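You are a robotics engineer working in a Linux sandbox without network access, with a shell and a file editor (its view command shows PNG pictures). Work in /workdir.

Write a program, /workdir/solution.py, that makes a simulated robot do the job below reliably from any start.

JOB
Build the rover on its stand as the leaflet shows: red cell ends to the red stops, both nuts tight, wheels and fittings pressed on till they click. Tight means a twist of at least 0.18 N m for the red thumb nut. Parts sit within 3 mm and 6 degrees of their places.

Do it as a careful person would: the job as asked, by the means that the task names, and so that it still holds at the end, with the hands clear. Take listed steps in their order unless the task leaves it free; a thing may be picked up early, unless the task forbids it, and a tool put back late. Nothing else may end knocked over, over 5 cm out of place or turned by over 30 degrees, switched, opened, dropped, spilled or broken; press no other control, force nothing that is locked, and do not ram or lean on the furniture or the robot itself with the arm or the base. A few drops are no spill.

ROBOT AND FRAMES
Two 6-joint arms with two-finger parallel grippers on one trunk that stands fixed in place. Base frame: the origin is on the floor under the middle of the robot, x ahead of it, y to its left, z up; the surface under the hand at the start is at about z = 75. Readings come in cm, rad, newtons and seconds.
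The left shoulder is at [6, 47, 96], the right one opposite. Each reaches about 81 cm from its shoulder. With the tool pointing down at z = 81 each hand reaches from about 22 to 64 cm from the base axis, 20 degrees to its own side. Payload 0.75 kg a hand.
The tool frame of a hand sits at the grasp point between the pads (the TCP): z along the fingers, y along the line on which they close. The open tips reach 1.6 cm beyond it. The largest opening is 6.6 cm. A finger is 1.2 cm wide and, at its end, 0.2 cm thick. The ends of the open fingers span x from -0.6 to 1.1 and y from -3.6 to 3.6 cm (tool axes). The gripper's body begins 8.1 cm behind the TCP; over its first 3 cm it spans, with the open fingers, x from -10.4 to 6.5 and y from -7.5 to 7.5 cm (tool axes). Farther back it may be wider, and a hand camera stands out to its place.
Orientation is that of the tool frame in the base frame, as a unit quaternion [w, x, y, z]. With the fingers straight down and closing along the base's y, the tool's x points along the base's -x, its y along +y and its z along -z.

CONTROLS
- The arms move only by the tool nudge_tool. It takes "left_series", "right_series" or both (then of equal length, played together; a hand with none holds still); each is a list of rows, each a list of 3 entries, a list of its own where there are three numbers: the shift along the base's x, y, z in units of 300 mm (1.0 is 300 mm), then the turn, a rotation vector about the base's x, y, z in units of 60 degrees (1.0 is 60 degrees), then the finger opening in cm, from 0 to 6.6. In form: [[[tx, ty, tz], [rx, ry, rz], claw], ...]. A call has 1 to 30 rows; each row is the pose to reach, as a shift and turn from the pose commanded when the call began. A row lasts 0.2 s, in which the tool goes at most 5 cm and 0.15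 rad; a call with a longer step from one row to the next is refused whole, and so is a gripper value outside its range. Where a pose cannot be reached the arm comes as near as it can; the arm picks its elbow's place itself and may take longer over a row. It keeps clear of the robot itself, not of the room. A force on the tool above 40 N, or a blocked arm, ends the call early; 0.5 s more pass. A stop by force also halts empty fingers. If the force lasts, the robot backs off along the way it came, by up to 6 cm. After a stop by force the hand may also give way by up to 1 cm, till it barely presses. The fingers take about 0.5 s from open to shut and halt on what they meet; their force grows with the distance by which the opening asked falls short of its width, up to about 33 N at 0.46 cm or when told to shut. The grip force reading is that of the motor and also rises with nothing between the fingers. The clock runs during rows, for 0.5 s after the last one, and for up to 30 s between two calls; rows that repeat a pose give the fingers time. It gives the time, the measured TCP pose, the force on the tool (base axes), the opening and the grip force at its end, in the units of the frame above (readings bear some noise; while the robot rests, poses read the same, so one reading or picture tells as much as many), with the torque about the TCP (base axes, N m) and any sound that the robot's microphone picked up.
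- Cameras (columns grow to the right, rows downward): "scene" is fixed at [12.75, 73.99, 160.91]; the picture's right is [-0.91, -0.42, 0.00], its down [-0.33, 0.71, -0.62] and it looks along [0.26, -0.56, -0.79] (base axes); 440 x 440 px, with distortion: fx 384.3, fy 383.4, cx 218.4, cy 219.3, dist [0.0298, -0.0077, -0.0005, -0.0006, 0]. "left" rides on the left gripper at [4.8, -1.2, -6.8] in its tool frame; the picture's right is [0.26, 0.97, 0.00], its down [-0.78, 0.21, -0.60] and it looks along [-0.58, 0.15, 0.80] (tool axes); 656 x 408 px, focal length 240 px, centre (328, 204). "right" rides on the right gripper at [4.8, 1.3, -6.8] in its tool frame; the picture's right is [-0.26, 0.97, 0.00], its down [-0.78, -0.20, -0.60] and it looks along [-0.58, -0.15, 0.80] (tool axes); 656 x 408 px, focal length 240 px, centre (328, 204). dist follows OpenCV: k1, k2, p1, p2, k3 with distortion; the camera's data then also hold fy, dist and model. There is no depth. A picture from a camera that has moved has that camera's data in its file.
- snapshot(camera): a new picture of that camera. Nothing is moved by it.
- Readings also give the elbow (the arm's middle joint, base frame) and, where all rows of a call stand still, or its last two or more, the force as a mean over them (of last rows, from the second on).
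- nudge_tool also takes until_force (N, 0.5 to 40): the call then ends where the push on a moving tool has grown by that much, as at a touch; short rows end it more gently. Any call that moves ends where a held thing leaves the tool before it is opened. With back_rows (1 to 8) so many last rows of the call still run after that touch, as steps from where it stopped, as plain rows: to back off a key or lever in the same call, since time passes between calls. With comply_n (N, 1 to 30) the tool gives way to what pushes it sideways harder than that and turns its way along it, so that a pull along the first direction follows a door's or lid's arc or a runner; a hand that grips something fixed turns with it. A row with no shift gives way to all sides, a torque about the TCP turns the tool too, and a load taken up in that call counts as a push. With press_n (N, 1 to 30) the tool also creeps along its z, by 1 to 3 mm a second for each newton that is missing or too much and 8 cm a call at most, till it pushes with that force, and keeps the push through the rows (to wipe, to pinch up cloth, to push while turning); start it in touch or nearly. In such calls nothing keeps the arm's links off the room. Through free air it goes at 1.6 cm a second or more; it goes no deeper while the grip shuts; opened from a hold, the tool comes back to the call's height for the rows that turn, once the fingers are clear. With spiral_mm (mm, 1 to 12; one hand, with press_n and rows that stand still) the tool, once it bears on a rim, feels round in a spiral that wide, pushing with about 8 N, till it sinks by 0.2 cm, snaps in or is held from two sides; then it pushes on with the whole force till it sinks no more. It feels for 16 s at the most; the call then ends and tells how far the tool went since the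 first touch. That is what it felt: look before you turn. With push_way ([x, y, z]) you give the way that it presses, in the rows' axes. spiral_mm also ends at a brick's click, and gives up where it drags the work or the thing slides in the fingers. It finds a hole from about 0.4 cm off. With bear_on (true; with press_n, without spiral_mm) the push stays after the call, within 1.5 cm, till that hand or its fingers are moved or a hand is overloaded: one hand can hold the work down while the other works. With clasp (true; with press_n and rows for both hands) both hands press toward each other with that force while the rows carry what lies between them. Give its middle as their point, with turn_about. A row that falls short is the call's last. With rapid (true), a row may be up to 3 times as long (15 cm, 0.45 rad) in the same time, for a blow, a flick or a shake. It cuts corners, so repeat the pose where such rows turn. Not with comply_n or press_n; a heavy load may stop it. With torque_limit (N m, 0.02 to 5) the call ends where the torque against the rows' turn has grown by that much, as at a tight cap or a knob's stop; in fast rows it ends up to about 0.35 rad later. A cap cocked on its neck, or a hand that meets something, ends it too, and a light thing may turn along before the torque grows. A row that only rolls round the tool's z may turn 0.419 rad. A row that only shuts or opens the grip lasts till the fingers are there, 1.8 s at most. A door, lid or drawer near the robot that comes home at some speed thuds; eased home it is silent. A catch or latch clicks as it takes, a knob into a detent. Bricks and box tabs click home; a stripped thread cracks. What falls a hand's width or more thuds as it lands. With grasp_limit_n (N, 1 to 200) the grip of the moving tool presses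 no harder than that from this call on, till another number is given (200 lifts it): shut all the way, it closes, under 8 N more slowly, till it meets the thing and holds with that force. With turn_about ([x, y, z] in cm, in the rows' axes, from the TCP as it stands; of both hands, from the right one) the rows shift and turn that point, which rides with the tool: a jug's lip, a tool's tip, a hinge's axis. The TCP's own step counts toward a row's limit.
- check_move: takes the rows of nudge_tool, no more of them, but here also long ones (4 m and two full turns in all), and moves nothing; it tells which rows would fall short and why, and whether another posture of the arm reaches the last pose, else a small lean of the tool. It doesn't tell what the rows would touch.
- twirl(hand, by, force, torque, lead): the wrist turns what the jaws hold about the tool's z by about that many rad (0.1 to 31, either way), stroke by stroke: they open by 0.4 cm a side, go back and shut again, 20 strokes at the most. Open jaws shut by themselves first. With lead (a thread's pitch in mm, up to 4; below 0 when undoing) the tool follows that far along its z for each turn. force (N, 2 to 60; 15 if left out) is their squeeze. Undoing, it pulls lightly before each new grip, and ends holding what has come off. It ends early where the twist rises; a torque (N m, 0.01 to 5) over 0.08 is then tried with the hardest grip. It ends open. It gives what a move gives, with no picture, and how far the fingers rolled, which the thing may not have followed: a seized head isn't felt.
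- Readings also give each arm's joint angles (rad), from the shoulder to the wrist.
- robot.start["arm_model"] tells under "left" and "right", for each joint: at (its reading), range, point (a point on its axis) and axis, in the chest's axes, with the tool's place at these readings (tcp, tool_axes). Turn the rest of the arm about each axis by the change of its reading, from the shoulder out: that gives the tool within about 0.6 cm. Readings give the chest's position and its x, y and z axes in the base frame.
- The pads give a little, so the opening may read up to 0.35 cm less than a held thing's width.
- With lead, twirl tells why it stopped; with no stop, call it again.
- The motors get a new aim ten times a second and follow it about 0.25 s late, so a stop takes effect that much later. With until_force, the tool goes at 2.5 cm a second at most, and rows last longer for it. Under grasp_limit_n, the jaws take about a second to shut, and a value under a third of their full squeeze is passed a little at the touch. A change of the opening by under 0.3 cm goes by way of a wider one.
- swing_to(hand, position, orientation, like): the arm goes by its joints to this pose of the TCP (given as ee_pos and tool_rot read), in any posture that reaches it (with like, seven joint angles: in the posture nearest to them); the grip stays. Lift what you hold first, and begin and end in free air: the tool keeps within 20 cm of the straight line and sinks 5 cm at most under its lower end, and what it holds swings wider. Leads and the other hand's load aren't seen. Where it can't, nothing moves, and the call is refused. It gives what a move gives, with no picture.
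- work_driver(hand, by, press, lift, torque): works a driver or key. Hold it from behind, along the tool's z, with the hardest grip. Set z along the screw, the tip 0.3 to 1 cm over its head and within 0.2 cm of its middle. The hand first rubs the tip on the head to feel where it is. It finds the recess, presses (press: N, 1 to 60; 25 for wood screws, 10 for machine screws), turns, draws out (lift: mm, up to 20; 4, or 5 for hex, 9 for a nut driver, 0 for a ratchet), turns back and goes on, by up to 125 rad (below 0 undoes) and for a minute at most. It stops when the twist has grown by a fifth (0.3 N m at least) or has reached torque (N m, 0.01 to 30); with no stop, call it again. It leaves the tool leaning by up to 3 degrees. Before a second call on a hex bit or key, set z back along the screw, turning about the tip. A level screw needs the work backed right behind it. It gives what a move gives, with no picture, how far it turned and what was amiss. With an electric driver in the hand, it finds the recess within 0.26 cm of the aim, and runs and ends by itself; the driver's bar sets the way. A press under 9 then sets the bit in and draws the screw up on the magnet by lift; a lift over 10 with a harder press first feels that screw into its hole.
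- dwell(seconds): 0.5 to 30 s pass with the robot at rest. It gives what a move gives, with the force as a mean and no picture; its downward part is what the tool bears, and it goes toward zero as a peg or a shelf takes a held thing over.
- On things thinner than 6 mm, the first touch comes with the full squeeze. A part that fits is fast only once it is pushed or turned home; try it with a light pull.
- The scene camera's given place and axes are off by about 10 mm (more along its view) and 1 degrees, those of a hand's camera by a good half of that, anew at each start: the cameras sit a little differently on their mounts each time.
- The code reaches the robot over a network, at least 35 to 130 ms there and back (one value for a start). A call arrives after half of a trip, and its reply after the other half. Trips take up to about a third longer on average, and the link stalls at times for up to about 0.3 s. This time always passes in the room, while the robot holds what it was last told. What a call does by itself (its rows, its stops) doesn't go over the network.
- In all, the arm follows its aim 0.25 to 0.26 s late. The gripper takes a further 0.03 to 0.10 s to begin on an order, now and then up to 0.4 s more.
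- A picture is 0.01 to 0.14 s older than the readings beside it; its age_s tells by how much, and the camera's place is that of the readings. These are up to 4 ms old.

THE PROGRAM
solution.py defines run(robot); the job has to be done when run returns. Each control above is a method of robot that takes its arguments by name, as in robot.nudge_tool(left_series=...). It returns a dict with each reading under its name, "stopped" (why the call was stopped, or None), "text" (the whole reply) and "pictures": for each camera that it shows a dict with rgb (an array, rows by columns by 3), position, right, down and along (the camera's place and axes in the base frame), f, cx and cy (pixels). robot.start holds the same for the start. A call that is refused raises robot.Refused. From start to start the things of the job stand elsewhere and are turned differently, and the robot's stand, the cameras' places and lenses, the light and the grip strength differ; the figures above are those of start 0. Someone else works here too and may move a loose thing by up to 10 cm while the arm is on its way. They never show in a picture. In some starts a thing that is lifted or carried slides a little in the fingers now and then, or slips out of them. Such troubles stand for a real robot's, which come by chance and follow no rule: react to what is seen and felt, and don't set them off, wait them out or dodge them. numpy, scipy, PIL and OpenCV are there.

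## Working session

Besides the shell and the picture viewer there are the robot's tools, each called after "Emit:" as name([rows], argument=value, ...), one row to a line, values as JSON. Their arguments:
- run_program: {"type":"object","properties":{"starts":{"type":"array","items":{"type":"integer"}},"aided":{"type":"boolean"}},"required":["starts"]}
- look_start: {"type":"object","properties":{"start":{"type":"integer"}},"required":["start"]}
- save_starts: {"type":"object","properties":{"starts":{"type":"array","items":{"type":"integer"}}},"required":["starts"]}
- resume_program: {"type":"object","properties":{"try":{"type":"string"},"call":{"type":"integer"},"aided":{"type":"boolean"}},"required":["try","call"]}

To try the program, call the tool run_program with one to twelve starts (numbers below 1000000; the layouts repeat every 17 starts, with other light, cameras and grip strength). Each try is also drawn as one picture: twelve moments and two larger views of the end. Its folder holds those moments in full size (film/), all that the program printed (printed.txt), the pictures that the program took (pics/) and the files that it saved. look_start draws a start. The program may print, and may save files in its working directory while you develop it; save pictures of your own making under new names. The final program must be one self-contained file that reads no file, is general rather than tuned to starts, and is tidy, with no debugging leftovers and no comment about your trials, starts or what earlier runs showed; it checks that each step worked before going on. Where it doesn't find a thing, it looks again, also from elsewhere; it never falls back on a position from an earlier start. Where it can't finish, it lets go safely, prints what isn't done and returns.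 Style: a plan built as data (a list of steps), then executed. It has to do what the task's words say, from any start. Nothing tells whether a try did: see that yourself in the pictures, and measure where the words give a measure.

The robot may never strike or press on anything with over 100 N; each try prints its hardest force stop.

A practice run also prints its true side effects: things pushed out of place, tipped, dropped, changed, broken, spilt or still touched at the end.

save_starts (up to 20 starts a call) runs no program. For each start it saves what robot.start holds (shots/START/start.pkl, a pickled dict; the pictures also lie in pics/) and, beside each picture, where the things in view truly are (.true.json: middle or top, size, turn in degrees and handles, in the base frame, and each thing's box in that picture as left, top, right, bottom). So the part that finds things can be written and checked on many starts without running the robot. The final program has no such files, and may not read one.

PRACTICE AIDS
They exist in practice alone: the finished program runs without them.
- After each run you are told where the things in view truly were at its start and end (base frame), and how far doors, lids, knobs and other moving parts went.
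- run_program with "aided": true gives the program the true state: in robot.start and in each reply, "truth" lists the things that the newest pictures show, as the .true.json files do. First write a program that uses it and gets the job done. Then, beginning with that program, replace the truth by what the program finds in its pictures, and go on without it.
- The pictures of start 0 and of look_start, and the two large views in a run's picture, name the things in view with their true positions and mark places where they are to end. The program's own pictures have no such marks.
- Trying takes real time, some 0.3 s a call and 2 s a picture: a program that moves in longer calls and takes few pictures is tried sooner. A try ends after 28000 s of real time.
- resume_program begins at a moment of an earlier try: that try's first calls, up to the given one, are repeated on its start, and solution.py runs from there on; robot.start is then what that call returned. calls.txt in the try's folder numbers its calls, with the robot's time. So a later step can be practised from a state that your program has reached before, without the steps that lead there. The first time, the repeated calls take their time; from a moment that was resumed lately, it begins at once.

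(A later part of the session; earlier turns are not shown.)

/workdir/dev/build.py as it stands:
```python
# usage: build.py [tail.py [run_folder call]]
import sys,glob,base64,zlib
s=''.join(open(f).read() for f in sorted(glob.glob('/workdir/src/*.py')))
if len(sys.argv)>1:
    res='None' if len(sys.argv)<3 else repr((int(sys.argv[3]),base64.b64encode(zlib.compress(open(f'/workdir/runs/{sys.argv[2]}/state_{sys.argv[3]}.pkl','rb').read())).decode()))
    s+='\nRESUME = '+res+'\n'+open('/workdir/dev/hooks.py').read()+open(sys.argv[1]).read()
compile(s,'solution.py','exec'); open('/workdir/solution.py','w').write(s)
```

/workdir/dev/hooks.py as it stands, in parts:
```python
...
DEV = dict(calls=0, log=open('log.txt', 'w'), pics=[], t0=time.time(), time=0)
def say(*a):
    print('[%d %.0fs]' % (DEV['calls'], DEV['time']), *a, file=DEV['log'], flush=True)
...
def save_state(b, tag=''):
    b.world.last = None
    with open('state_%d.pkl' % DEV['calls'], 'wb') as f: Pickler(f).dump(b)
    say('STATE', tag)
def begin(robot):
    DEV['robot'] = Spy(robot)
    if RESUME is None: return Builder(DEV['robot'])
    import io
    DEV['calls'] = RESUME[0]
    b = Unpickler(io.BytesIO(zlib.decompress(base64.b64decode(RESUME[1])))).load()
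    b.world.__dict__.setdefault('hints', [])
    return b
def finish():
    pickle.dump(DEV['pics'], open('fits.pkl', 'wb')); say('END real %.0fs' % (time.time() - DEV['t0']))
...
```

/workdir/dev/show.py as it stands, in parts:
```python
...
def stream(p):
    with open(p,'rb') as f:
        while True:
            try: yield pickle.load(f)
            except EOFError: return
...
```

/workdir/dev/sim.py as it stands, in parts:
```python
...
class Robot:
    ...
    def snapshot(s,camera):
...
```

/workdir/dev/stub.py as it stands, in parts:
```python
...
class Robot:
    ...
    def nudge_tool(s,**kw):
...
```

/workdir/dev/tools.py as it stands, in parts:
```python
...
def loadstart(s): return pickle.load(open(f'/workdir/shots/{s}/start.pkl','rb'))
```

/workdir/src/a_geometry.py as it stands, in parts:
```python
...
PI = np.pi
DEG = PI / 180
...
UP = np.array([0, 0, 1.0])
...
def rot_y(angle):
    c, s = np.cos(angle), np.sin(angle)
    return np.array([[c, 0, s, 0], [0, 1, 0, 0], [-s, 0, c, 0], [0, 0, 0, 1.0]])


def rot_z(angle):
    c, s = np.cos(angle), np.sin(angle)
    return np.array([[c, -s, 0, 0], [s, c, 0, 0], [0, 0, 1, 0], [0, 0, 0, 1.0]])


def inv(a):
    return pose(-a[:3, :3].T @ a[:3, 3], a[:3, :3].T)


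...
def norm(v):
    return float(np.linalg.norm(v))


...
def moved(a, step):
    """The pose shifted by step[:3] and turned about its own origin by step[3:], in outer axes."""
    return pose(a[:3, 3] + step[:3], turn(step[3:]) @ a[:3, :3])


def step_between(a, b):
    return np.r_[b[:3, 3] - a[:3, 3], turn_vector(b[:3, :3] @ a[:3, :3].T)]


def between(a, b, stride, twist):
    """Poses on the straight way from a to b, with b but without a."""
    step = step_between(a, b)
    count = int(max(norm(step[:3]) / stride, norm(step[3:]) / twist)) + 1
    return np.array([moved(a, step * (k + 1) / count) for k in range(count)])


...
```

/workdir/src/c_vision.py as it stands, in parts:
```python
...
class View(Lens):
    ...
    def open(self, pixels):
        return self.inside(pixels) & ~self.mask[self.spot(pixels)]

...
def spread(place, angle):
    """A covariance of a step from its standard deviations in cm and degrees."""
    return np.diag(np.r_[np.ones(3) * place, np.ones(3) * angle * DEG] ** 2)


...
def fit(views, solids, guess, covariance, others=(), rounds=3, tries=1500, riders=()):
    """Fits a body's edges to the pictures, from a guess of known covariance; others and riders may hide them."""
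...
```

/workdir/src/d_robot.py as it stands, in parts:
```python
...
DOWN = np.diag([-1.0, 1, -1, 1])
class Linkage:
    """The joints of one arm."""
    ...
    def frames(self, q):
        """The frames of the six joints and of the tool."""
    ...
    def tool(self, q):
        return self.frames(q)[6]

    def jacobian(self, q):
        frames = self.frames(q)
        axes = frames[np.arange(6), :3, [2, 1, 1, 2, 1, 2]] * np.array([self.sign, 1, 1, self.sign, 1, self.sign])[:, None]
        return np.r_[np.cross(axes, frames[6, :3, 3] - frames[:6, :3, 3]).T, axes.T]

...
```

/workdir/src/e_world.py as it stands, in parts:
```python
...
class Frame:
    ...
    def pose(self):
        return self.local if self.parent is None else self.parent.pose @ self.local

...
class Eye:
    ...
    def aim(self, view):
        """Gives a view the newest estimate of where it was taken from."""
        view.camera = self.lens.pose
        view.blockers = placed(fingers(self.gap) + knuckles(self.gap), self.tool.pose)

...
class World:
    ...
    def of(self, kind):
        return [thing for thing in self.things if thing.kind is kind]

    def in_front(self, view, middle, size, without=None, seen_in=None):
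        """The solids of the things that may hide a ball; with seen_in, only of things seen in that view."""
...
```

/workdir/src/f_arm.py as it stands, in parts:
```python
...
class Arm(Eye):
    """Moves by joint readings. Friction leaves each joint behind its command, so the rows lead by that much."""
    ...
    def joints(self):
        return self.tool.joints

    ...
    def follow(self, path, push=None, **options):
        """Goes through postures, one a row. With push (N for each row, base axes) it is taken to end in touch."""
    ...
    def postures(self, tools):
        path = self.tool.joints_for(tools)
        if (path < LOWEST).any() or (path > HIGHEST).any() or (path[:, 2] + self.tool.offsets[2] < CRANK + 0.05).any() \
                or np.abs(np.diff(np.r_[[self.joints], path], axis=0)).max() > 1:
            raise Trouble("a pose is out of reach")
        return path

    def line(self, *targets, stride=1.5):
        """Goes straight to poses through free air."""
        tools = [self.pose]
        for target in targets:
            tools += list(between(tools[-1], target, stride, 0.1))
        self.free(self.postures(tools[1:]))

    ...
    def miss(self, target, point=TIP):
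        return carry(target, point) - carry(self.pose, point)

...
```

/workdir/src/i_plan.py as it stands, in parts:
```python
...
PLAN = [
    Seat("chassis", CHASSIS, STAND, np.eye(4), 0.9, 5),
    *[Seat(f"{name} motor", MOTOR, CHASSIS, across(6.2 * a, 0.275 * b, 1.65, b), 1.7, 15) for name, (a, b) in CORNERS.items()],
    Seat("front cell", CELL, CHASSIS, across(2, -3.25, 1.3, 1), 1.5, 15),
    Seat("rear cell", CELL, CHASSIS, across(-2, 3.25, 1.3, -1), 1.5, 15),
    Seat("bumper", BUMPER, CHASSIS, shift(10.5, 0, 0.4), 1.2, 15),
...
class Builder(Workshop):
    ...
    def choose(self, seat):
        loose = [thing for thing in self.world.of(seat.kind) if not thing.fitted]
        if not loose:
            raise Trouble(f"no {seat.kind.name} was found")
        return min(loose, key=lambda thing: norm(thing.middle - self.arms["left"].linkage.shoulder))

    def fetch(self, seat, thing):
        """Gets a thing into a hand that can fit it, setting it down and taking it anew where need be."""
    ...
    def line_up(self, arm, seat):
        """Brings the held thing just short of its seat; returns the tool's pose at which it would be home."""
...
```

View /workdir/runs/015_start2/film.png

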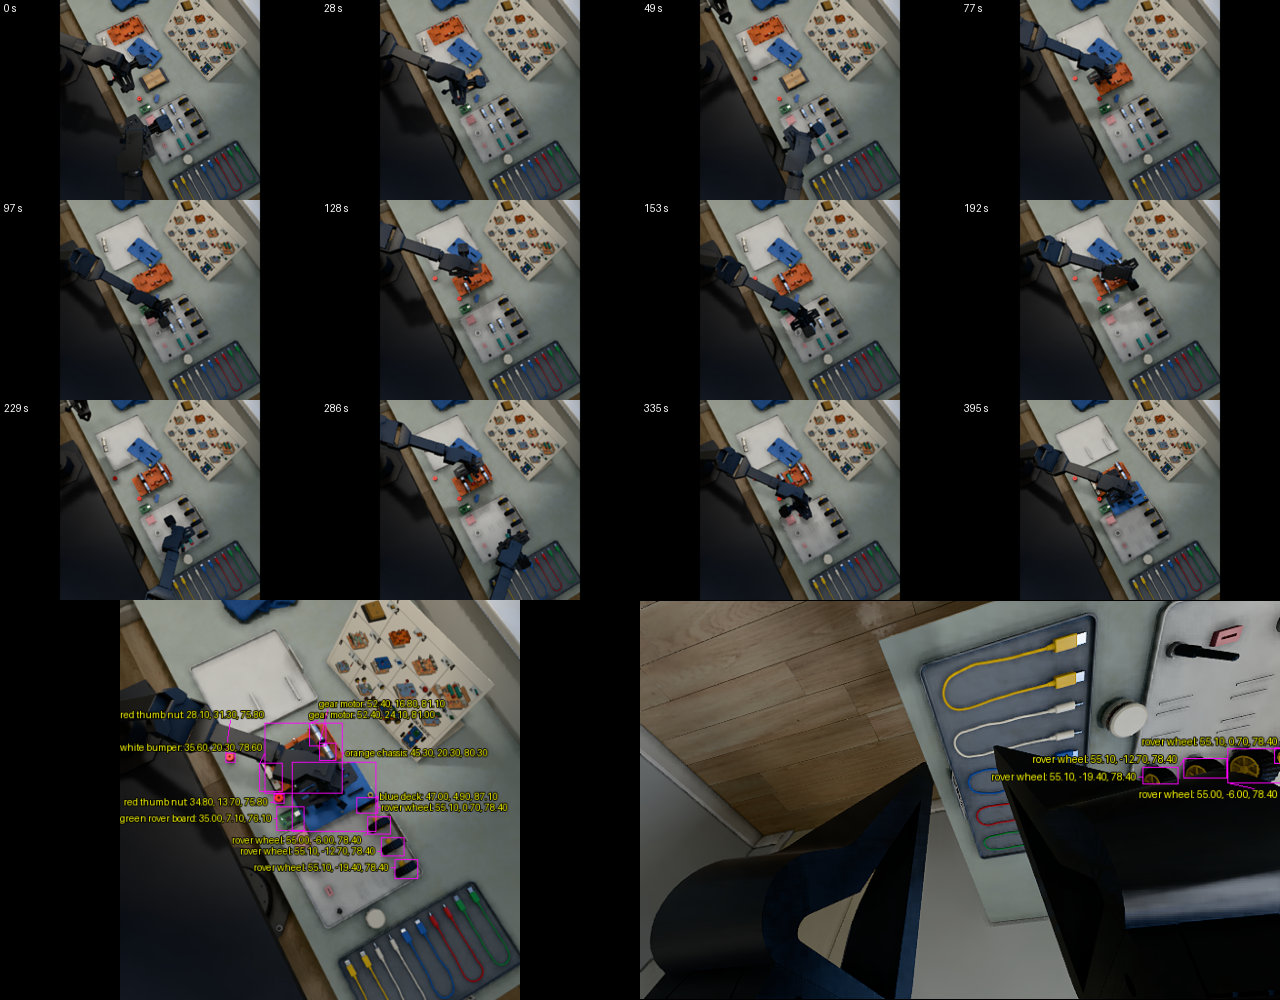

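```bash
cd /workdir && sed -n '/72 114s. STATE/,/93 140s. STATE/p;/247 357s. STATE/,/267 382s. STATE/p' runs/015_start2/log.txt | cut -c1-130; python dev/show.py 015_start2 88. 93. 113. 247. 262. 267.
```

```text
[72 114s] STATE front right motor
[72 114s] route motor [48.18 -0.6  76.44] left grip 4 lean 21 relay None
[74 116s]   see motor True q1.12 sh1.00 n118 d [ 0.01  0.02 -0.02] [-2.3  1.2  0.6]
[76 117s]   see motor True q1.16 sh1.00 n130 d [ 0.01  0.01 -0.09] [ 0.8  0.4 -0.3]
[77 118s]   settled [ 0.05 -0.01  0.12] [-0.3  0.  -0.1] F [-3.6  4.3 -0.2]
[78 120s]   settled [ 0.05  0.02 -0.09] [0.  0.2 0.1] F [-4.7  4.6  1.5]
[79 121s]   jaws left (0,) gap 2.37
[83 130s]   see chassis True q1.16 sh0.47 n225 d [-0.05  0.05  0.01] [-0.1  0.1  0.1]
[83 130s]   see motor True q0.77 sh0.99 n173 d [-0.   -0.01 -0.11] [-0.6  0.   0.2]
[85 131s]   see chassis True q1.10 sh0.44 n151 d [-0.   -0.01 -0.07] [0. 0. 0.]
[85 131s]   see motor True q0.75 sh1.00 n171 d [ 0.   -0.   -0.01] [-0.6  0.1  0.2]
[87 133s]   settled [0.02 0.   0.04] [-0.1 -0.1  0.2] F [-3.   2.9  0.1]
[88 133s]   see chassis True q1.04 sh0.43 n135 d [-0.03  0.04  0.06] [-0.1 -0.  -0. ]
[88 133s]   see motor True q0.69 sh1.00 n171 d [ 0.  0. -0.] [-0.3  0.   0.1]
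[88 133s]   settled [-0.01  0.05 -0.  ] [-0.1 -0.   0.3] F [-3.   2.9  0.1]
[89 136s]   pressed [0.08 0.01 0.18] [0.6 0.2 0. ] F [-1.2 -0.8 25.4] gap 2.38
[91 138s]   jaws left (3.34,) gap 3.37
[93 140s]   see chassis True q1.13 sh0.53 n272 d [ 0.03 -0.08 -0.01] [0.1 0.1 0. ]
[93 140s]   see motor True q1.11 sh0.90 n98 d [-0.53 -0.04 -0.77] [ 0.9 12.9 -0.3]
[93 140s] front right motor off seat [-0.03 -0.12  0.06] [13.8 -0.  -0.1]
[93 140s] STATE rear left motor
[247 357s] STATE bumper
[247 357s] route bumper [31.64 53.87 76.74] left grip 1 lean 0 relay None
[249 362s]   see bumper True q1.10 sh1.00 n235 d [-0.02 -0.08  0.03] [ 0.6 -0.2  0. ]
[251 364s]   see bumper True q0.99 sh1.00 n296 d [-0.   -0.03  0.  ] [-0.3 -0.3  0. ]
[252 365s]   settled [ 0.07 -0.02  0.08] [-0.1  0.2  0.1] F [ 0.1 -0.4  1.5]
[253 366s]   settled [ 0.01 -0.09  0.03] [-0.1 -0.5 -0.5] F [ 0.  -0.3  1.8]
[254 367s]   jaws left (0,) gap 3.08
[257 372s]   see chassis True q0.78 sh0.29 n326 d [-0.02 -0.01 -0.02] [-0.  0. -0.]
[257 372s]   see bumper True q0.68 sh0.94 n363 d [-0.06  0.01 -0.02] [-0.3 -1.2 -0.1]
[259 374s]   see chassis True q0.79 sh0.28 n340 d [-0.01  0.   -0.02] [ 0.  0. -0.]
[259 374s]   see bumper True q0.68 sh0.93 n364 d [-0. -0.  0.] [-0.1 -0.1 -0. ]
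[260 375s]   settled [-0.01 -0.05  0.01] [ 0.2 -0.1 -0.1] F [-0.5 -0.8  1.1]
[261 375s]   see chassis True q0.64 sh0.28 n291 d [-0.  0.  0.] [ 0.  0. -0.]
[261 375s]   see bumper True q0.73 sh0.93 n362 d [0.01 0.01 0.01] [0.2 0.5 0.1]
[262 376s]   settled [-0.03 -0.02 -0.12] [-0.  -0.  -0.2] F [ 3.2 -2.5 -1.8]
[263 379s]    ! nudge_tool None ['heard: snap']
[263 379s]   pressed [ 1.1  -0.4   1.69] [-1.4 -2.1  0.8] F [ 1.3 -1.9  8.8] gap 3.08
[265 380s]   jaws left (4.36,) gap 4.37
[267 382s]   see bumper True q1.07 sh0.92 n213 d [-0.46 -0.11 -0.5 ] [  1.1 -10.1  -1. ]
[267 382s] bumper off seat [ 1.03 -0.29 -1.17] [-0.5  7.8 -0.1]
[267 382s] STATE deck
```

View /workdir/v.png

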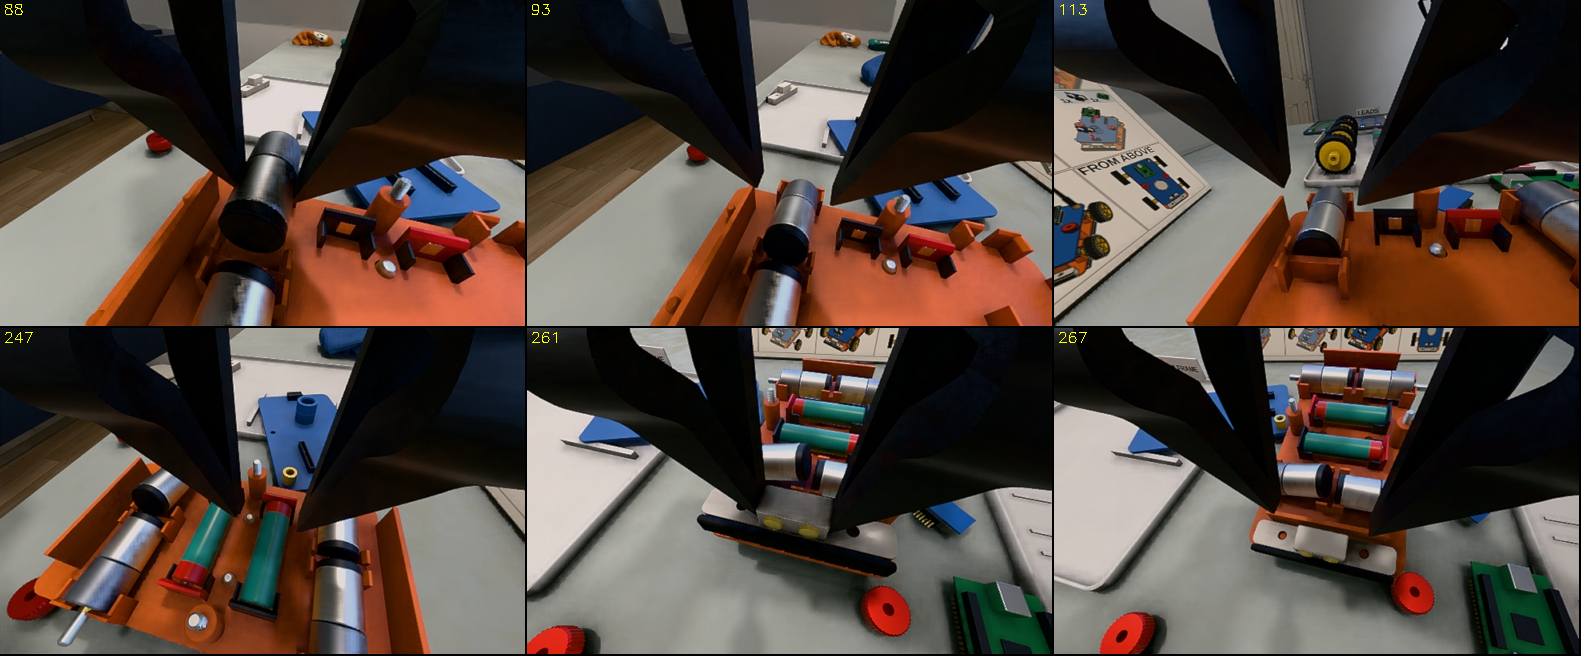

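```bash
cd /workdir
cat > dev/t2.py <<'E'
def raw(b, arm, view, thing):
    arm.aim(view); others = b.world.in_front(view, thing.middle, thing.kind.size, thing)
    f = fit([view], thing.kind.solids, thing.pose, spread(0.15, 1.5), others); return f
def run(robot):
    b = begin(robot)
    try:
        seat = PLAN[7]; thing = b.choose(seat); arm = b.fetch(seat, thing); home, way = b.line_up(arm, seat); save_state(b, 'lined')
        base = b.world.of(seat.base)[0]
        arm.line(pose(-0.6 * way) @ home, stride=0.3); save_state(b, 'in')
        for k in range(18):
            goal = pose((-0.5 + 0.1 * k) * way) @ home
            arm.follow(arm.postures([goal]), [0 * way])
            view = arm.snapshot(); f = raw(b, arm, view, base); g = raw(b, arm, view, thing)
            d = step_between(np.eye(4), inv(base.pose) @ f.pose); e = step_between(seat.where, inv(f.pose) @ g.pose)
            say('cmd %.1f' % (-0.5 + 0.1 * k), 'miss', arm.miss(home), 'F', arm.force, 'chassis %.2f' % f.score, d[:3], (d[3:] / DEG).round(1), 'part %.2f' % g.score, e[:3], (e[3:] / DEG).round(1))
            if 'snap' in arm.heard or abs(d[4]) > 4 * DEG: break
        say(DEV['reply']['text'])
    except Exception:
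        say(traceback.format_exc()[-900:])
    finish()
E
python dev/build.py dev/t2.py 015_start2 247; grep -n "^247\|^248" runs/015_start2/calls.txt; wc -l runs/015_start2/calls.txt; python - <<'E'
import pickle
f=open('/workdir/runs/015_start2/replies.pkl','rb')
while 1:
    r=pickle.load(f)
    if r[0]==263: print(r[3]); break
E
```

```text
247:247 357.5 s snapshot
248:248 362.1 s nudge_tool
277 runs/015_start2/calls.txt
{'stopped': None, 'text': "time_s: 378.6\nleft_ee_pos: [36.09, 19.92, 79.88]\nleft_tool_rot: [-0.006, 0.01, 1.0, 0.012]\nleft_contact_force: [1.3, -1.9, 8.8]\nleft_torque: [-0.17, -0.2, -0.09]\nleft_finger_gap: 3.08\nleft_grasp_force: 33.0\nleft_joint angles: [0.737, 0.468, 0.0, 1.843, -0.012, 0.855, 0.724]\nleft_elbow: [20.03, 34.31, 120.12]\nright_ee_pos: [29.75, -48.12, 104.89]\nright_tool_rot: [0.007, -0.005, 1.0, -0.012]\nright_contact_force: [0.1, -0.6, 1.3]\nright_torque: [0.0, 0.03, 0.02]\nright_finger_gap: 2.8\nright_grasp_force: 0.1\nright_joint angles: [-0.028, -0.41, 0.0, 2.016, -0.024, 1.522, -0.038]\nright_elbow: [-0.05, -46.69, 126.06]\nleft joints allow a turn about the tool's z of: [3.665, -2.269]\nchest position: [0.01, -0.0, 96.01]\nchest axes: [[1.0, 0.0, 0.0001], [0.0, 1.0, 0.0001], [-0.0001, -0.0001, 1.0]]\nheard: snap", 'time_s': 378.6, 'left_ee_pos': [36.09, 19.92, 79.88], 'left_tool_rot': [-0.006, 0.01, 1.0, 0.012], 'left_contact_force': [1.3, -1.9, 8.8], 'left_torque': [-0.17, -0.2, -0.09], 'left_finger_gap': 3.08, 'left_grasp_force': 33.0, 'left_joint angles': [0.737, 0.468, 0.0, 1.843, -0.012, 0.855, 0.724], 'left_elbow': [20.03, 34.31, 120.12], 'right_ee_pos': [29.75, -48.12, 104.89], 'right_tool_rot': [0.007, -0.005, 1.0, -0.012], 'right_contact_force': [0.1, -0.6, 1.3], 'right_torque': [0.0, 0.03, 0.02], 'right_finger_gap':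 2.8, 'right_grasp_force': 0.1, 'right_joint angles': [-0.028, -0.41, 0.0, 2.016, -0.024, 1.522, -0.038], 'right_elbow': [-0.05, -46.69, 126.06], "left joints allow a turn about the tool's z of": [3.665, -2.269], 'chest position': [0.01, -0.0, 96.01], 'chest axes': [[1.0, 0.0, 0.0001], [0.0, 1.0, 0.0001], [-0.0001, -0.0001, 1.0]], 'heard': 'snap'}
```

Emit:
resume_program(try="015_start2", call=247)

```text
start 2: the program ran to its end; ended at 381 s after 20 calls; force stops 0; side effects: rover bumper is still touched; picture: runs/016_start2/film.png
truly, at the start (base frame, cm): build stand middle [47.5, 20.0, 76.8], turned -90.0 degrees; orange chassis middle [47.4, 56.3, 77.4], turned -90.0 degrees; blue deck middle [50.6, 37.6, 77.7], turned -158.0 degrees; gear motor middle [48.1, -0.7, 76.6], turned -172.0 degrees; gear motor middle [48.1, -9.9, 76.6], turned -172.0 degrees; gear motor middle [42.7, -0.7, 76.6], turned -172.0 degrees; gear motor middle [42.7, -9.9, 76.6], turned -172.0 degrees; teal cell middle [48.1, -18.9, 76.3], turned -160.0 degrees; teal cell middle [42.7, -18.9, 76.3], turned -160.0 degrees; rover wheel middle [55.1, 0.8, 78.4], turned -103.0 degrees; rover wheel middle [55.1, -5.9, 78.4], turned -103.0 degrees; rover wheel middle [55.1, -12.6, 78.4], turned -103.0 degrees; rover wheel middle [55.1, -19.3, 78.4], turned -103.0 degrees; red thumb nut middle [28.1, 31.3, 75.8], turned -119.0 degrees; red thumb nut middle [34.9, 13.8, 75.8], turned 72.0 degrees; white bumper middle [32.1, 53.9, 76.7], turned -105.0 degrees
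truly, at the end (base frame, cm): orange chassis middle [46.5, 20.0, 79.8], turned -90.0 degrees; blue deck middle [50.6, 37.6, 77.7], turned -158.0 degrees; gear motor middle [41.3, 23.6, 79.8], turned -36.0 degrees; gear motor middle [53.6, 23.8, 79.4], turned 0.0 degrees; gear motor middle [41.3, 16.3, 79.4], turned -179.0 degrees; gear motor middle [53.7, 16.5, 79.5], turned 1.0 degrees; teal cell middle [49.5, 20.0, 79.1], turned 1.0 degrees; teal cell middle [45.5, 19.9, 79.1], turned 0.0 degrees; rover wheel middle [55.1, 0.7, 78.4], turned -16.0 degrees; rover wheel middle [55.0, -6.0, 78.4], turned -3.0 degrees; rover wheel middle [55.1, -12.7, 78.4], turned -179.0 degrees; rover wheel middle [55.1, -19.4, 78.4], turned -179.0 degrees; red thumb nut middle [28.1, 31.3, 75.8], turned -119.0 degrees; red thumb nut middle [34.9, 13.8, 75.8], turned 72.0 degrees; white bumper middle [36.4, 19.9, 83.2], turned -90.0 degrees; green rover board middle [35.0, 7.1, 76.1], turned -90.0 degrees
```

```bash
cd /workdir && tail -n 22 runs/016_start2/log.txt | cut -c1-180
```

```text
[247 0s] route bumper [31.64 53.87 76.74] left grip 1 lean 0 relay None
[249 362s]   see bumper True q1.13 sh1.00 n239 d [-0.02 -0.15  0.03] [ 0.3 -0.6  0. ]
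[251 364s]   see bumper True q1.01 sh1.00 n296 d [ 0.04  0.01 -0.  ] [ 0.  -0.2 -0. ]
[257 369s]   settled [-0.15  0.08 -0.25] [ 0.2  0.6 -0.3] F [-0.8 -0.1 -1.6]
[263 375s]   settled [-0.09 -0.1  -0.28] [ 0.2  0.6 -0.1] F [ 3.3  0.1 -0.7]
[264 376s]   jaws left (0,) gap 3.08
[267 381s]   see bumper True q0.78 sh0.94 n353 d [ 0.03  0.14 -0.06] [-0.7 -1.  -0.7]
[267 381s] Traceback (most recent call last):
  File "solution.py", line 1909, in run
    seat = PLAN[7]; thing = b.choose(seat); arm = b.fetch(seat, thing); home, way = b.line_up(arm, seat); save_state(b, 'lined')
                                                                                    ~~~~~~~~~^^^^^^^^^^^
  File "solution.py", line 1804, in line_up
    raise Trouble(f"the {seat.base.name} isn't seen")
<run_path>.Trouble: the chassis isn't seen

[267 381s] END real 270s
```

```bash
cd /workdir && python - <<'E'
exec(open('dev/show.py').read().split("if __name__")[0])
L=Linkage('left'); prev=None
for c,k,kw,r in stream('runs/016_start2/replies.pkl'):
    if 250<=c<=264 and k=='nudge_tool':
        row=kw['left_series'][-1]; q=np.delete(r['left_joint angles'],2)
        print(c,len(kw['left_series']),np.array(row[0])*30,np.array(row[1])*60,'moved',None if prev is None else np.array(r['left_ee_pos'])-prev[0],None if prev is None else (q-prev[1])*1000,r['left_contact_force']); prev=np.array(r['left_ee_pos']),q
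E
python dev/show.py 015_start2 261:chassis 261:bumper
```

```text
250 3 [-0.16 -0.27 -3.78] [-1.04 -0.27 -1.16] moved None None [0.9, 0.2, 1.4]
252 2 [-0.14  0.13 -1.59] [-0.2  -0.37  0.02] moved [-0.17  0.01 -1.67] [ -6.  47.  21.   7. -73. -13.] [0.7, -0.3, 1.3]
253 1 [1.01 0.44 1.14] [ 0.76 -2.04  0.46] moved [0.17 0.29 0.33] [ -8. -13.   0.  -1.  -2.  -1.] [-0.6, 0.3, -2.3]
254 1 [-0.41 -0.54 -0.98] [-0.52  2.22 -0.74] moved [-0.3  -0.17 -0.54] [ 5. 23. -4. -4.  9.  5.] [-3.6, -0.2, -0.1]
255 1 [-0.11 -0.14  0.67] [ 0.07 -1.58 -0.27] moved [ 0.32 -0.06  0.57] [  2. -23.   4.   7.  -5.  -4.] [2.5, 0.8, -1.3]
256 1 [ 0.07  0.43 -0.65] [-0.01  1.42  0.78] moved [-0.31  0.09 -0.52] [-2. 20. -2. -7.  1.  4.] [-3.1, -0.9, 0.7]
257 1 [ 0.59 -0.29  0.97] [ 0.16 -1.96 -0.28] moved [ 0.29 -0.1   0.5 ] [  0. -18.  -2.  12.   2.  -4.] [-0.8, -0.1, -1.6]
258 4 [-1.1  -0.16 -3.32] [-0.26  2.68 -0.71] moved [-0.12 -0.02 -2.56] [  3.  89.   9. -10. -85.   0.] [0.4, 0.9, 1.7]
259 1 [0.25 0.28 1.  ] [ 0.1  -1.3   1.09] moved [0.07 0.01 0.57] [ -1. -22.   2.   0.  12.   0.] [3.0, 1.0, -1.9]
260 1 [-0.33 -0.04 -0.97] [-0.37  1.3   0.23] moved [-0.36 -0.06 -0.59] [ 0. 22.  1. -2. -2.  7.] [-0.4, -0.9, 0.9]
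261 1 [1.44 0.37 1.34] [ 0.76 -3.25 -0.61] moved [0.66 0.27 0.78] [ -6. -26.  -3.   7.  -5. -12.] [-0.9, 0.5, -1.9]
262 1 [-1.47 -0.69 -1.52] [-0.57  3.45 -0.37] moved [-0.5  -0.26 -0.74] [  9.  26.   2. -12.   2.  12.] [1.0, 1.1, 0.2]
263 1 [0.5  0.39 0.99] [ 0.13 -2.18  0.68] moved [0.22 0.2  0.57] [-12. -22.   1.  19.   0. -21.] [3.3, 0.1, -0.7]
264 1 [0. 0. 0.] [0. 0. 0.] moved [-0.06  0.01  0.04] [ 0. -4.  4. -3.  0.  6.] [1.3, -0.2, -0.1]
```

View /workdir/v.png

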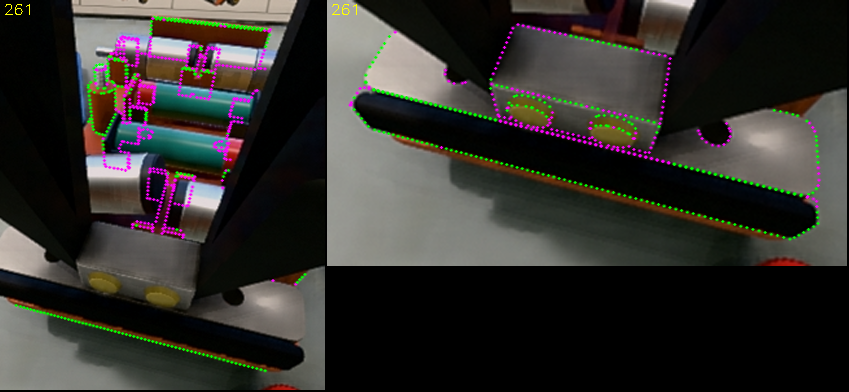

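```bash
cd /workdir && cat > dev/play.py <<'E'
exec(open('/workdir/dev/show.py').read().split("if __name__")[0])
def history(runs,start,side='left'):
    L=Linkage(side); s=loadstart(start); T=L.tool(np.delete(s[side+'_joint angles'],2)-Arm.SAG); out=[]; R={}
    for run in runs:
        for r in stream(f'/workdir/runs/{run}/replies.pkl'): R[r[0]]=r
    prev=L.joints(T); qprev=prev
    for c in sorted(R):
        _,k,kw,r=R[c]
        if k!='nudge_tool' or side+'_series' not in kw: continue
        path=np.array([L.joints(moved(T,np.r_[np.array(p)*30,np.array(w)*PI/3])) for p,w,_ in kw[side+'_series']]); p,w,_=kw[side+'_series'][-1]; T=moved(T,np.r_[np.array(p)*30,np.array(w)*PI/3])
        q=np.delete(r[side+'_joint angles'],2); out.append(dict(c=c,path=np.r_[[prev],path],q=q,q0=qprev,F=np.array(r[side+'_contact_force']),M=np.array(r[side+'_torque']),claw=kw[side+'_series'][-1][2],gap=r[side+'_finger_gap'])); prev=path[-1]; qprev=q
    return L,out
if __name__=='__main__':
    L,H=history(['014_start2','015_start2'],2)
    for j in range(6):
        rows=[]
        for h in H:
            d=np.diff(h['path'][:,j]); tot=h['q'][j]-h['q0'][j]
            if abs(h['F'][2])>7 or abs(tot)<0.004 or (np.sign(d[np.abs(d)>1e-4])!=np.sign(tot)).any(): continue
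            fr=L.frames(h['q']); J=L.jacobian(h['q']); com=fr[6,:3,3]-12*fr[6,:3,2]
            axis=J[3:,j]; hand=np.cross(com-fr[j,:3,3],-UP)@axis; elbow=np.cross(fr[2,:3,3]-fr[1,:3,3],-UP)@axis*(j==1)
            rows.append((np.sign(tot),(h['q'][j]-h['path'][-1,j])*1000,hand,elbow,h['c'],len(d)))
        A=np.array(rows); s=A[:,0]
        for name,X in (('const',np.c_[np.ones(len(A)),s]),('load',np.c_[np.ones(len(A)),s,A[:,2],s*np.abs(A[:,2])]),('+elbow',np.c_[np.ones(len(A)),s,A[:,2],s*np.abs(A[:,2]),A[:,3],s*A[:,3]])):
            x=np.linalg.lstsq(X,A[:,1],rcond=None)[0]; print(j,len(A),name,x.round(3),'res %.2f'%np.std(A[:,1]-X@x))
E
python dev/play.py
```

```text
0 71 const [ 2.41 -5.09] res 3.54
0 71 load [ 2.41 -5.09  0.    0.  ] res 3.54
0 71 +elbow [ 2.41 -5.09  0.    0.    0.    0.  ] res 3.54
1 97 const [ 23.98 -12.17] res 6.42
1 97 load [ 7.46  4.35  0.35 -0.35] res 4.68
1 97 +elbow [15.64  1.41 -0.09 -0.36  0.63  0.14] res 4.56
2 93 const [14.04 -9.63] res 6.09
2 93 load [-5.58 -2.36  0.71 -0.23] res 5.68
2 93 +elbow [-5.58 -2.36  0.71 -0.23  0.    0.  ] res 5.68
3 95 const [-1.75 -1.99] res 9.73
3 95 load [-1.85 -1.86  0.29 -0.09] res 9.72
3 95 +elbow [-1.85 -1.86  0.29 -0.09  0.    0.  ] res 9.72
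4 103 const [-5.85 -1.73] res 7.22
4 103 load [-5.18 -1.57 -0.69  0.01] res 7.13
4 103 +elbow [-5.18 -1.57 -0.69  0.01  0.    0.  ] res 7.13
5 100 const [ 1.28 -4.8 ] res 9.11
5 100 load [ 1.28 -4.8  -0.    0.  ] res 9.11
5 100 +elbow [ 1.28 -4.8  -0.    0.    0.    0.  ] res 9.11
```

```bash
cd /workdir && cat > /tmp/p2.py <<'E'
exec(open('/workdir/dev/play.py').read().split("if __name__=='__main__':\n    L,H")[0])
L,H=history(['014_start2','015_start2'],2); L,H2=history(['014_start2','015_start2','016_start2'],2); H+=[h for h in H2 if 247<h['c']<268]
def load(q,j):
    fr=L.frames(q); J=L.jacobian(q); com=fr[6,:3,3]-12*fr[6,:3,2]; axis=J[3:,j]
    return np.cross(com-fr[j,:3,3],-UP)@axis, np.cross(fr[2,:3,3]-fr[1,:3,3],-UP)@axis*(j==1)
def last_dir(h,j):
    d=np.diff(h['path'][:,j]); tot=0
    for x in d[::-1]:
        if abs(x)<1e-4: continue
        if tot and np.sign(x)!=np.sign(tot): break
        tot+=x
    return np.sign(tot) if abs(tot)>0.03 or (abs(h['q'][j]-h['q0'][j])>0.005 and abs(tot-d.sum())<1e-3) else 0
for j in range(6):
    X=[];Y=[];C=[]
    for a,b in zip(H,H[1:]):
        sa,sb=last_dir(a,j),last_dir(b,j)
        if not sa or not sb or max(abs(a['F'][2]),abs(b['F'][2]))>7 or b['c']<a['c']: continue
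        f=lambda h,s:np.array([s,load(h['q'],j)[0],s*abs(load(h['q'],j)[0]),load(h['q'],j)[1],s*load(h['q'],j)[1]])
        X.append(f(b,sb)-f(a,sa)); Y.append(((b['q']-b['path'][-1])-(a['q']-a['path'][-1]))[j]*1000); C.append((b['c'],sa!=sb,len(b['path'])-1,load(b['q'],j)[0]))
    X,Y,C=np.array(X),np.array(Y),np.array(C)
    for cols in ([0],[0,1,2],[0,1,2,3,4]):
        x=np.linalg.lstsq(X[:,cols],Y,rcond=None)[0]; r=Y-X[:,cols]@x; print(j,len(Y),x.round(3),'res %.2f'%r.std(),'same %.2f rev %.2f'%(r[C[:,1]==0].std(),r[C[:,1]==1].std()))
    if j in(1,2):
        m=(C[:,1]==1)&(C[:,2]<4); o=np.argsort(C[m,3]); print(np.c_[C[m,0],C[m,3],np.abs(Y[m])/2][o].round(1).T)
E
python /tmp/p2.py
```

```text
0 46 [-4.46] res 3.68 same 3.64 rev 3.63
0 46 [-4.46  0.    0.  ] res 3.68 same 3.64 rev 3.63
0 46 [-4.46  0.    0.    0.    0.  ] res 3.68 same 3.64 rev 3.63
1 92 [-9.77] res 7.13 same 5.77 rev 8.92
1 92 [ 1.74  0.44 -0.32] res 4.17 same 4.29 rev 3.79
1 92 [ 0.63  0.07 -0.27  0.4  -0.05] res 4.08 same 4.12 rev 3.87
[[260.  262.  256.  255.  254.  253.  259.  263.  257.  261.   36.  226. ]
 [ 26.9  27.   27.   27.   27.   27.   27.   27.1  27.1  27.2  44.4  57.6]
 [  6.9   7.5   8.    7.3   6.6   6.9   7.4   7.4   7.9   5.   10.4  11. ]]
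2 85 [-8.35] res 7.43 same 6.93 rev 7.99
2 85 [-4.94  0.52 -0.12] res 7.31 same 7.01 rev 7.65
2 85 [-4.94  0.52 -0.12  0.    0.  ] res 7.31 same 7.01 rev 7.65
[[ 25.  260.  258.   65.  270.  186.  188.  136.  135.  241.  134.  238.  240.  237.  107.  226.  175.  176.   97.  117. ]
 [ 23.2  24.   24.5  25.3  25.8  25.8  25.9  26.8  26.8  27.   27.   27.   27.1  27.1  27.8  29.5  29.7  29.7  31.6  32.5]
 [  7.3   7.1   7.3   8.7   9.8   7.8   9.5  15.2   2.4   6.8   4.7  10.6   5.4   5.    9.4   8.4   7.1   9.    5.3  14.3]]
3 67 [-1.16] res 5.83 same 6.00 rev 5.46
3 67 [-1.31  0.36  0.19] res 5.81 same 5.88 rev 5.53
3 67 [-1.31  0.36  0.19  0.    0.  ] res 5.81 same 5.88 rev 5.53
4 84 [-1.18] res 6.95 same 4.91 rev 8.73
4 84 [-0.29  0.39 -0.62] res 6.88 same 4.87 rev 8.63
4 84 [-0.29  0.39 -0.62  0.    0.  ] res 6.88 same 4.87 rev 8.63
5 65 [-4.2] res 7.07 same 5.91 rev 7.96
5 65 [-4.2  0.   0. ] res 7.07 same 5.91 rev 7.96
5 65 [-4.2  0.   0.   0.   0. ] res 7.07 same 5.91 rev 7.96
```

```bash
cd /workdir && cat > /tmp/p3.py <<'E'
exec(open('/workdir/dev/play.py').read().split("if __name__=='__main__':\n    L,H")[0])
L,H=history(['014_start2','015_start2'],2); np.set_printoptions(precision=0,suppress=True,formatter={'float':lambda x:'%4.0f'%x})
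for h in H:
    if h['c'] in list(range(60,71))+list(range(131,146))+list(range(184,197)): print(h['c'],'%2d'%(len(h['path'])-1),'cmd',(h['path'][-1]-h['path'][0])*1000,'got',(h['q']-h['q0'])*1000,'lag',(h['q']-h['path'][-1])*1000,'F',h['F'])
E
python /tmp/p3.py
```

```text
61  3 cmd [  21   40   18  -17  -43   12] got [  13   42   16  -14  -44    2] lag [  -3   13    0  -10   -3    0] F [  -1    1    1]
63  1 cmd [ -12   13    8   15  -19  -17] got [   0   14    5   11  -15   -4] lag [   9   14   -2  -14    1   14] F [  -0   -1    1]
64  1 cmd [  -1  -26    3   -8   -5   -4] got [   0   -5   11   -2  -11   -3] lag [  10   35    6   -8   -6   15] F [   3   -2   -2]
65  1 cmd [  -1   28  -23    0   11   -0] got [   0    3   -6   -4    5   -2] lag [  11   10   23  -13  -12   13] F [  -4    2   -1]
66  1 cmd [  -0    1   -2   11    0   12] got [  -2    2   -3    6    2   10] lag [   9   10   22  -18  -10   11] F [  -2    2   -0]
68 12 cmd [  -1   87   63    3  -45  -46] got [  -2   46   17   26  -63  -48] lag [   8  -31  -24    5  -28    9] F [   4   -4   23]
69  1 cmd [   4  -55  -38   20  -19   -8] got [   0   -2    0    3   -3   -2] lag [   5   22   13  -12  -12   15] F [   2   -1    1]
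70  1 cmd [   0    0    0    0    0    0] got [   0    0    2   -2    0   -2] lag [   5   22   15  -14  -12   13] F [   2   -0   -1]
131  4 cmd [  -7    6   85  -14  -96   49] got [  -4   10   75  -14  -88   44] lag [  13   23  -13   -0   12   -1] F [   0   -0    0]
133  2 cmd [  -4    6   16   -0  -28    9] got [  -5    4   33   -3  -38   14] lag [  11   21    4   -3    2    4] F [   2   -2   -1]
134  1 cmd [  12    2  -31    8   13  -12] got [   0    2  -22   10   14   -7] lag [  -0   20   14   -1    2    9] F [  -2    2   -1]
135  1 cmd [   1  -27   29  -14  -14   15] got [   0   -4   24  -14  -21    7] lag [  -2   43    9   -1   -5    1] F [   4   -4   -3]
136  1 cmd [   1   27  -30   12   21  -11] got [   0   -2    0    7    7    3] lag [  -3   14   39   -6  -18   15] F [  -3    3   -1]
137  1 cmd [   1    5  -15   -7    8   -6] got [   0    0  -19   -5   14   -8] lag [  -4    9   36   -3  -12   13] F [  -4    4    0]
138  1 cmd [   0    2   26   10  -14   13] got [   4    9   -4    9   -5    8] lag [  -1   16    5   -4   -3    9] F [  -0   -0   -1]
140  1 cmd [ -11  -28    5  -12    1  -16] got [   0    0    2   -6    1   -8] lag [  11   44    2    2   -3   17] F [   3   -4   -2]
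141  1 cmd [  -1   -3    5   -1   -1   12] got [   0    0    9    0   -1    1] lag [  12   47    7    3   -3    6] F [   4   -5   -3]
142  1 cmd [  -0   -5    1   -1   -2    4] got [  -2   -7    2   -1   -2    4] lag [  10   45    7    3   -3    5] F [   5   -5   -2]
143 13 cmd [   0  111   42   46  -59   24] got [  -2   37   14   -7  -49   26] lag [   8  -29  -20  -51    7    7] F [   3   -3   27]
144  2 cmd [   2  -64  -33  -50   13   -3] got [   0   -4    5   -2   -2    4] lag [   6   31   18   -2   -8   13] F [   2   -3   -0]
145  1 cmd [   0    0    0    0    0    0] got [   0   -3    0   -7   -2    0] lag [   6   28   18   -9  -10   13] F [   4   -3   -1]
185  1 cmd [ -14   15    3   -2  -17  -12] got [  -4   10    7    0  -19   -5] lag [   8    5   14   10  -12    1] F [   0   -1    1]
186  1 cmd [  11    4  -25   -2   11   12] got [  -2    7   -9    0   12    0] lag [  -5    8   30   12  -11  -12] F [  -3    2   -0]
187  1 cmd [   2  -27   -2   -2  -11    2] got [   0    0   -7   -5   -5    5] lag [  -7   35   24    9   -5   -8] F [  -0    0   -2]
188  1 cmd [   1   -2   26    9   -2  -14] got [   2    0    7    7   -7  -12] lag [  -6   37    5    8  -10   -7] F [   3   -2   -2]
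189  1 cmd [   0   -1    1  -11   11   18] got [   2    0    0  -10   11   19] lag [  -5   38    4    8  -10   -5] F [   3   -2   -2]
190  1 cmd [ -10   -2    2   11  -13  -20] got [   0   -3    6   12  -11  -19] lag [   5   37    8    9   -8   -5] F [   3   -1   -2]
192  1 cmd [  -1   26  -20  -14   10   19] got [  -2    0    0  -12    2   12] lag [   4   11   28   11  -16  -12] F [  -4    2    0]
193  1 cmd [  10    2   -3   10    1  -13] got [   0    5  -13    7   14   -5] lag [  -6   14   18    7   -3   -4] F [  -2    3    1]
194 12 cmd [   1   77   70   -7  -61   12] got [   2   32   23   -7  -65   10] lag [  -5  -31  -29    7   -7   -6] F [   3   -3   25]
195  1 cmd [  -2  -59  -38   -4   -6    5] got [   2   -2    0   -2    2    0] lag [  -1   26    9    9    1  -11] F [  -2    1    2]
196  1 cmd [   0    0    0    0    0    0] got [   0    0    0    2   -2    0] lag [  -1   26    9   11   -1  -11] F [  -1    1    1]
```

```bash
cd /workdir && cat > /tmp/p4.py <<'E'
exec(open('/workdir/dev/play.py').read().split("if __name__=='__main__':\n    L,H")[0])
L,H=history(['014_start2','015_start2'],2)
def load(q,j):
    fr=L.frames(q); J=L.jacobian(q); com=fr[6,:3,3]-12*fr[6,:3,2]; axis=J[3:,j]
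    return np.cross(com-fr[j,:3,3],-UP)@axis, np.cross(fr[2,:3,3]-fr[1,:3,3],-UP)@axis*(j==1)
tau=np.array([L.jacobian(h['q']).T@np.r_[h['F']/100,h['M']] for h in H]); lag=np.array([h['q']-h['path'][-1] for h in H])*1000
for j in range(6):
    G=np.array([load(h['q'],j) for h in H]); X=np.c_[np.ones(len(H)),lag[:,j],G]
    x=np.linalg.lstsq(X,tau[:,j],rcond=None)[0]; r=tau[:,j]-X@x
    X2=np.c_[np.ones(len(H)),tau[:,j],G]; y=np.linalg.lstsq(X2,lag[:,j],rcond=None)[0]; r2=lag[:,j]-X2@y
    print(j,'K %.1f..%.1f'%(x[1]*1000,1000/y[1]),y.round(3),'res mrad %.2f'%r2.std(),'autocorr %.2f'%np.corrcoef(r2[1:],r2[:-1])[0,1],'tau sd %.3f'%tau[:,j].std())
q=np.array([h['q'] for h in H])
for j in range(6):
    best=max((abs(np.exp(2j*PI*q[:,j]/s).mean()),s) for s in np.arange(1.2,3,0.0002)/1000 if abs(s-0.002)>1e-5); print(j,best)
e=np.array([step_between(L.tool(h['path'][-1]),L.tool(h['q'])) for h in H])
E
python /tmp/p4.py
```

```text
0 K 25.0..165.7 [1.1  6.04 0.   0.  ] res mrad 5.56 autocorr 0.38 tau sd 0.388
1 K 126.7..249.7 [22.18  4.   -0.23  0.42] res mrad 11.10 autocorr 0.29 tau sd 2.837
2 K 132.6..203.1 [-18.78   4.92   1.17   0.  ] res mrad 7.10 autocorr 0.36 tau sd 1.989
3 K 10.7..70.5 [-0.45 14.19  0.23  0.  ] res mrad 9.73 autocorr 0.78 tau sd 0.293
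4 K 19.8..483.0 [-5.04  2.07 -1.44  0.  ] res mrad 7.32 autocorr 0.46 tau sd 0.752
5 K 1.1..13.4 [ 0.13 74.42 -0.    0.  ] res mrad 9.50 autocorr 0.68 tau sd 0.037
0 (np.float64(0.5826984139539901), np.float64(0.0023423999999998744))
1 (np.float64(0.5295776181877322), np.float64(0.002341799999999874))
2 (np.float64(0.5538428410857504), np.float64(0.0023415999999998743))
3 (np.float64(0.5814543164505854), np.float64(0.0023415999999998743))
4 (np.float64(0.5196711160131992), np.float64(0.00174539999999994))
5 (np.float64(0.5261840862289036), np.float64(0.0023415999999998743))
```

```bash
cd /workdir && cat > /tmp/p5.py <<'E'
exec(open('/tmp/p4.py').read().split("for j in range(6):")[0])
R={r[0]:r[3] for run in ('014_start2','015_start2') for r in stream(f'/workdir/runs/{run}/replies.pkl')}
d=np.array([L.tool(h['q'])[:3,3]-R[h['c']]['left_ee_pos'] for h in H]); print('fk-ee',d.mean(0),d.std(0))
dl=np.diff(lag,axis=0); dt=np.diff(tau,axis=0); size=np.array([np.abs(h['path'][-1]-h['path'][0]).max() for h in H])[1:]
K=[]
for j in range(6):
    m=size<0.13; K.append((dt[m,j]@dl[m,j])/(dl[m,j]@dl[m,j])*1000); print(j,'K %.1f %.1f'%(K[-1],dt[m,j]@dt[m,j]/(dt[m,j]@dl[m,j])*1000))
K=np.array([150,165,150,25,25,10.])
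res=dl-dt/K*1000
for lo,hi in ((-1,1e-5),(1e-5,0.015),(0.015,0.035),(0.035,0.13),(0.13,9)):
    m=(size>lo)&(size<=hi); T=np.array([L.jacobian(h['q'])@r/1000 for h,r in zip(H[1:],res)]); T[:,3:]/=DEG
    print(lo,hi,m.sum(),'joint',res[m].std(0),'task',T[m].std(0),'dtau',dt[m].std(0))
E
python /tmp/p5.py
```

```text
fk-ee [-0.   -0.    0.01] [0.03 0.03 0.04]
0 K 24.8 293.2
1 K 167.2 225.2
2 K 158.3 195.4
3 K 44.5 62.8
4 K 36.9 457.0
5 K 3.9 15.8
-1 1e-05 17 joint [2.04 6.22 6.15 5.43 8.22 7.03] task [0.32 0.23 0.51 0.65 0.76 0.34] dtau [0.29 1.06 0.79 0.08 0.2  0.06]
1e-05 0.015 10 joint [ 6.77  2.71  4.31  6.9  10.43  5.  ] task [0.39 0.24 0.09 0.36 0.56 0.58] dtau [0.4  0.46 0.24 0.14 0.2  0.03]
0.015 0.035 45 joint [ 6.83 15.58  6.87  6.69 44.23  5.68] task [0.84 0.78 0.99 2.24 2.35 0.95] dtau [0.53 1.55 1.79 0.14 1.07 0.05]
0.035 0.13 55 joint [ 4.75 13.3  10.08 17.07 29.64  5.86] task [0.8  0.6  1.08 1.71 2.   0.78] dtau [0.47 6.34 3.93 0.7  0.86 0.05]
0.13 9 40 joint [ 7.87 14.97  9.92 11.42 42.86 11.43] task [0.71 0.6  0.8  2.07 2.11 0.86] dtau [0.44 1.06 1.61 0.15 1.01 0.05]
```

```bash
cd /workdir && cat > dev/t3.py <<'E'
def run(robot):
    b = begin(robot); R = DEV['robot']; rng = np.random.default_rng(1); out = []
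    try:
        arm = b.arms['left']; L = arm.linkage
        T = L.tool(arm.joints - arm.SAG)
        def go(goal, hold=0):
            nonlocal T
            for chunk in np.array_split(between(T, goal, 4, 0.12), 2 if norm((goal - T)[:3, 3]) > 60 else 1):
                rows = [[(s[:3] / 30).tolist(), (s[3:] * 3 / PI).tolist(), 6.6] for s in (step_between(T, t) for t in chunk)]
                r = R.nudge_tool(left_series=rows + rows[-1:] * hold); T = chunk[-1]
            return r
        def rec(tag, r): out.append((tag, L.joints(T), np.delete(r['left_joint angles'], 2), r['left_ee_pos'], r['left_tool_rot'], r['left_contact_force'], r['left_torque']))
        for p, lean in (((33, 32, 90), 0), ((45, 25, 90), 0), ((56, 20, 90), 20)):
            q0 = L.joints(pose(p) @ rot_z(-0.5) @ rot_y(-lean * DEG) @ DOWN); rec('go', go(L.tool(q0), 3))
            for k in range(22):
                rec('step', go(L.tool(q0 + rng.uniform(-1, 1, 6) * [.015, .028, .022, .015, .015, .018])))
                rec('dwell', R.dwell(seconds=0.6))
                if k % 2: rec('zero', go(T))
    except Exception:
        say(traceback.format_exc()[-900:])
    pickle.dump(out, open('steps.pkl', 'wb')); finish()
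E
python dev/build.py dev/t3.py && python dev/stub.py 31 && cat /tmp/stub/log.txt
```

```text
31 sim 85s pics 0 cpu 0s
[168 85s] END real 0s
```

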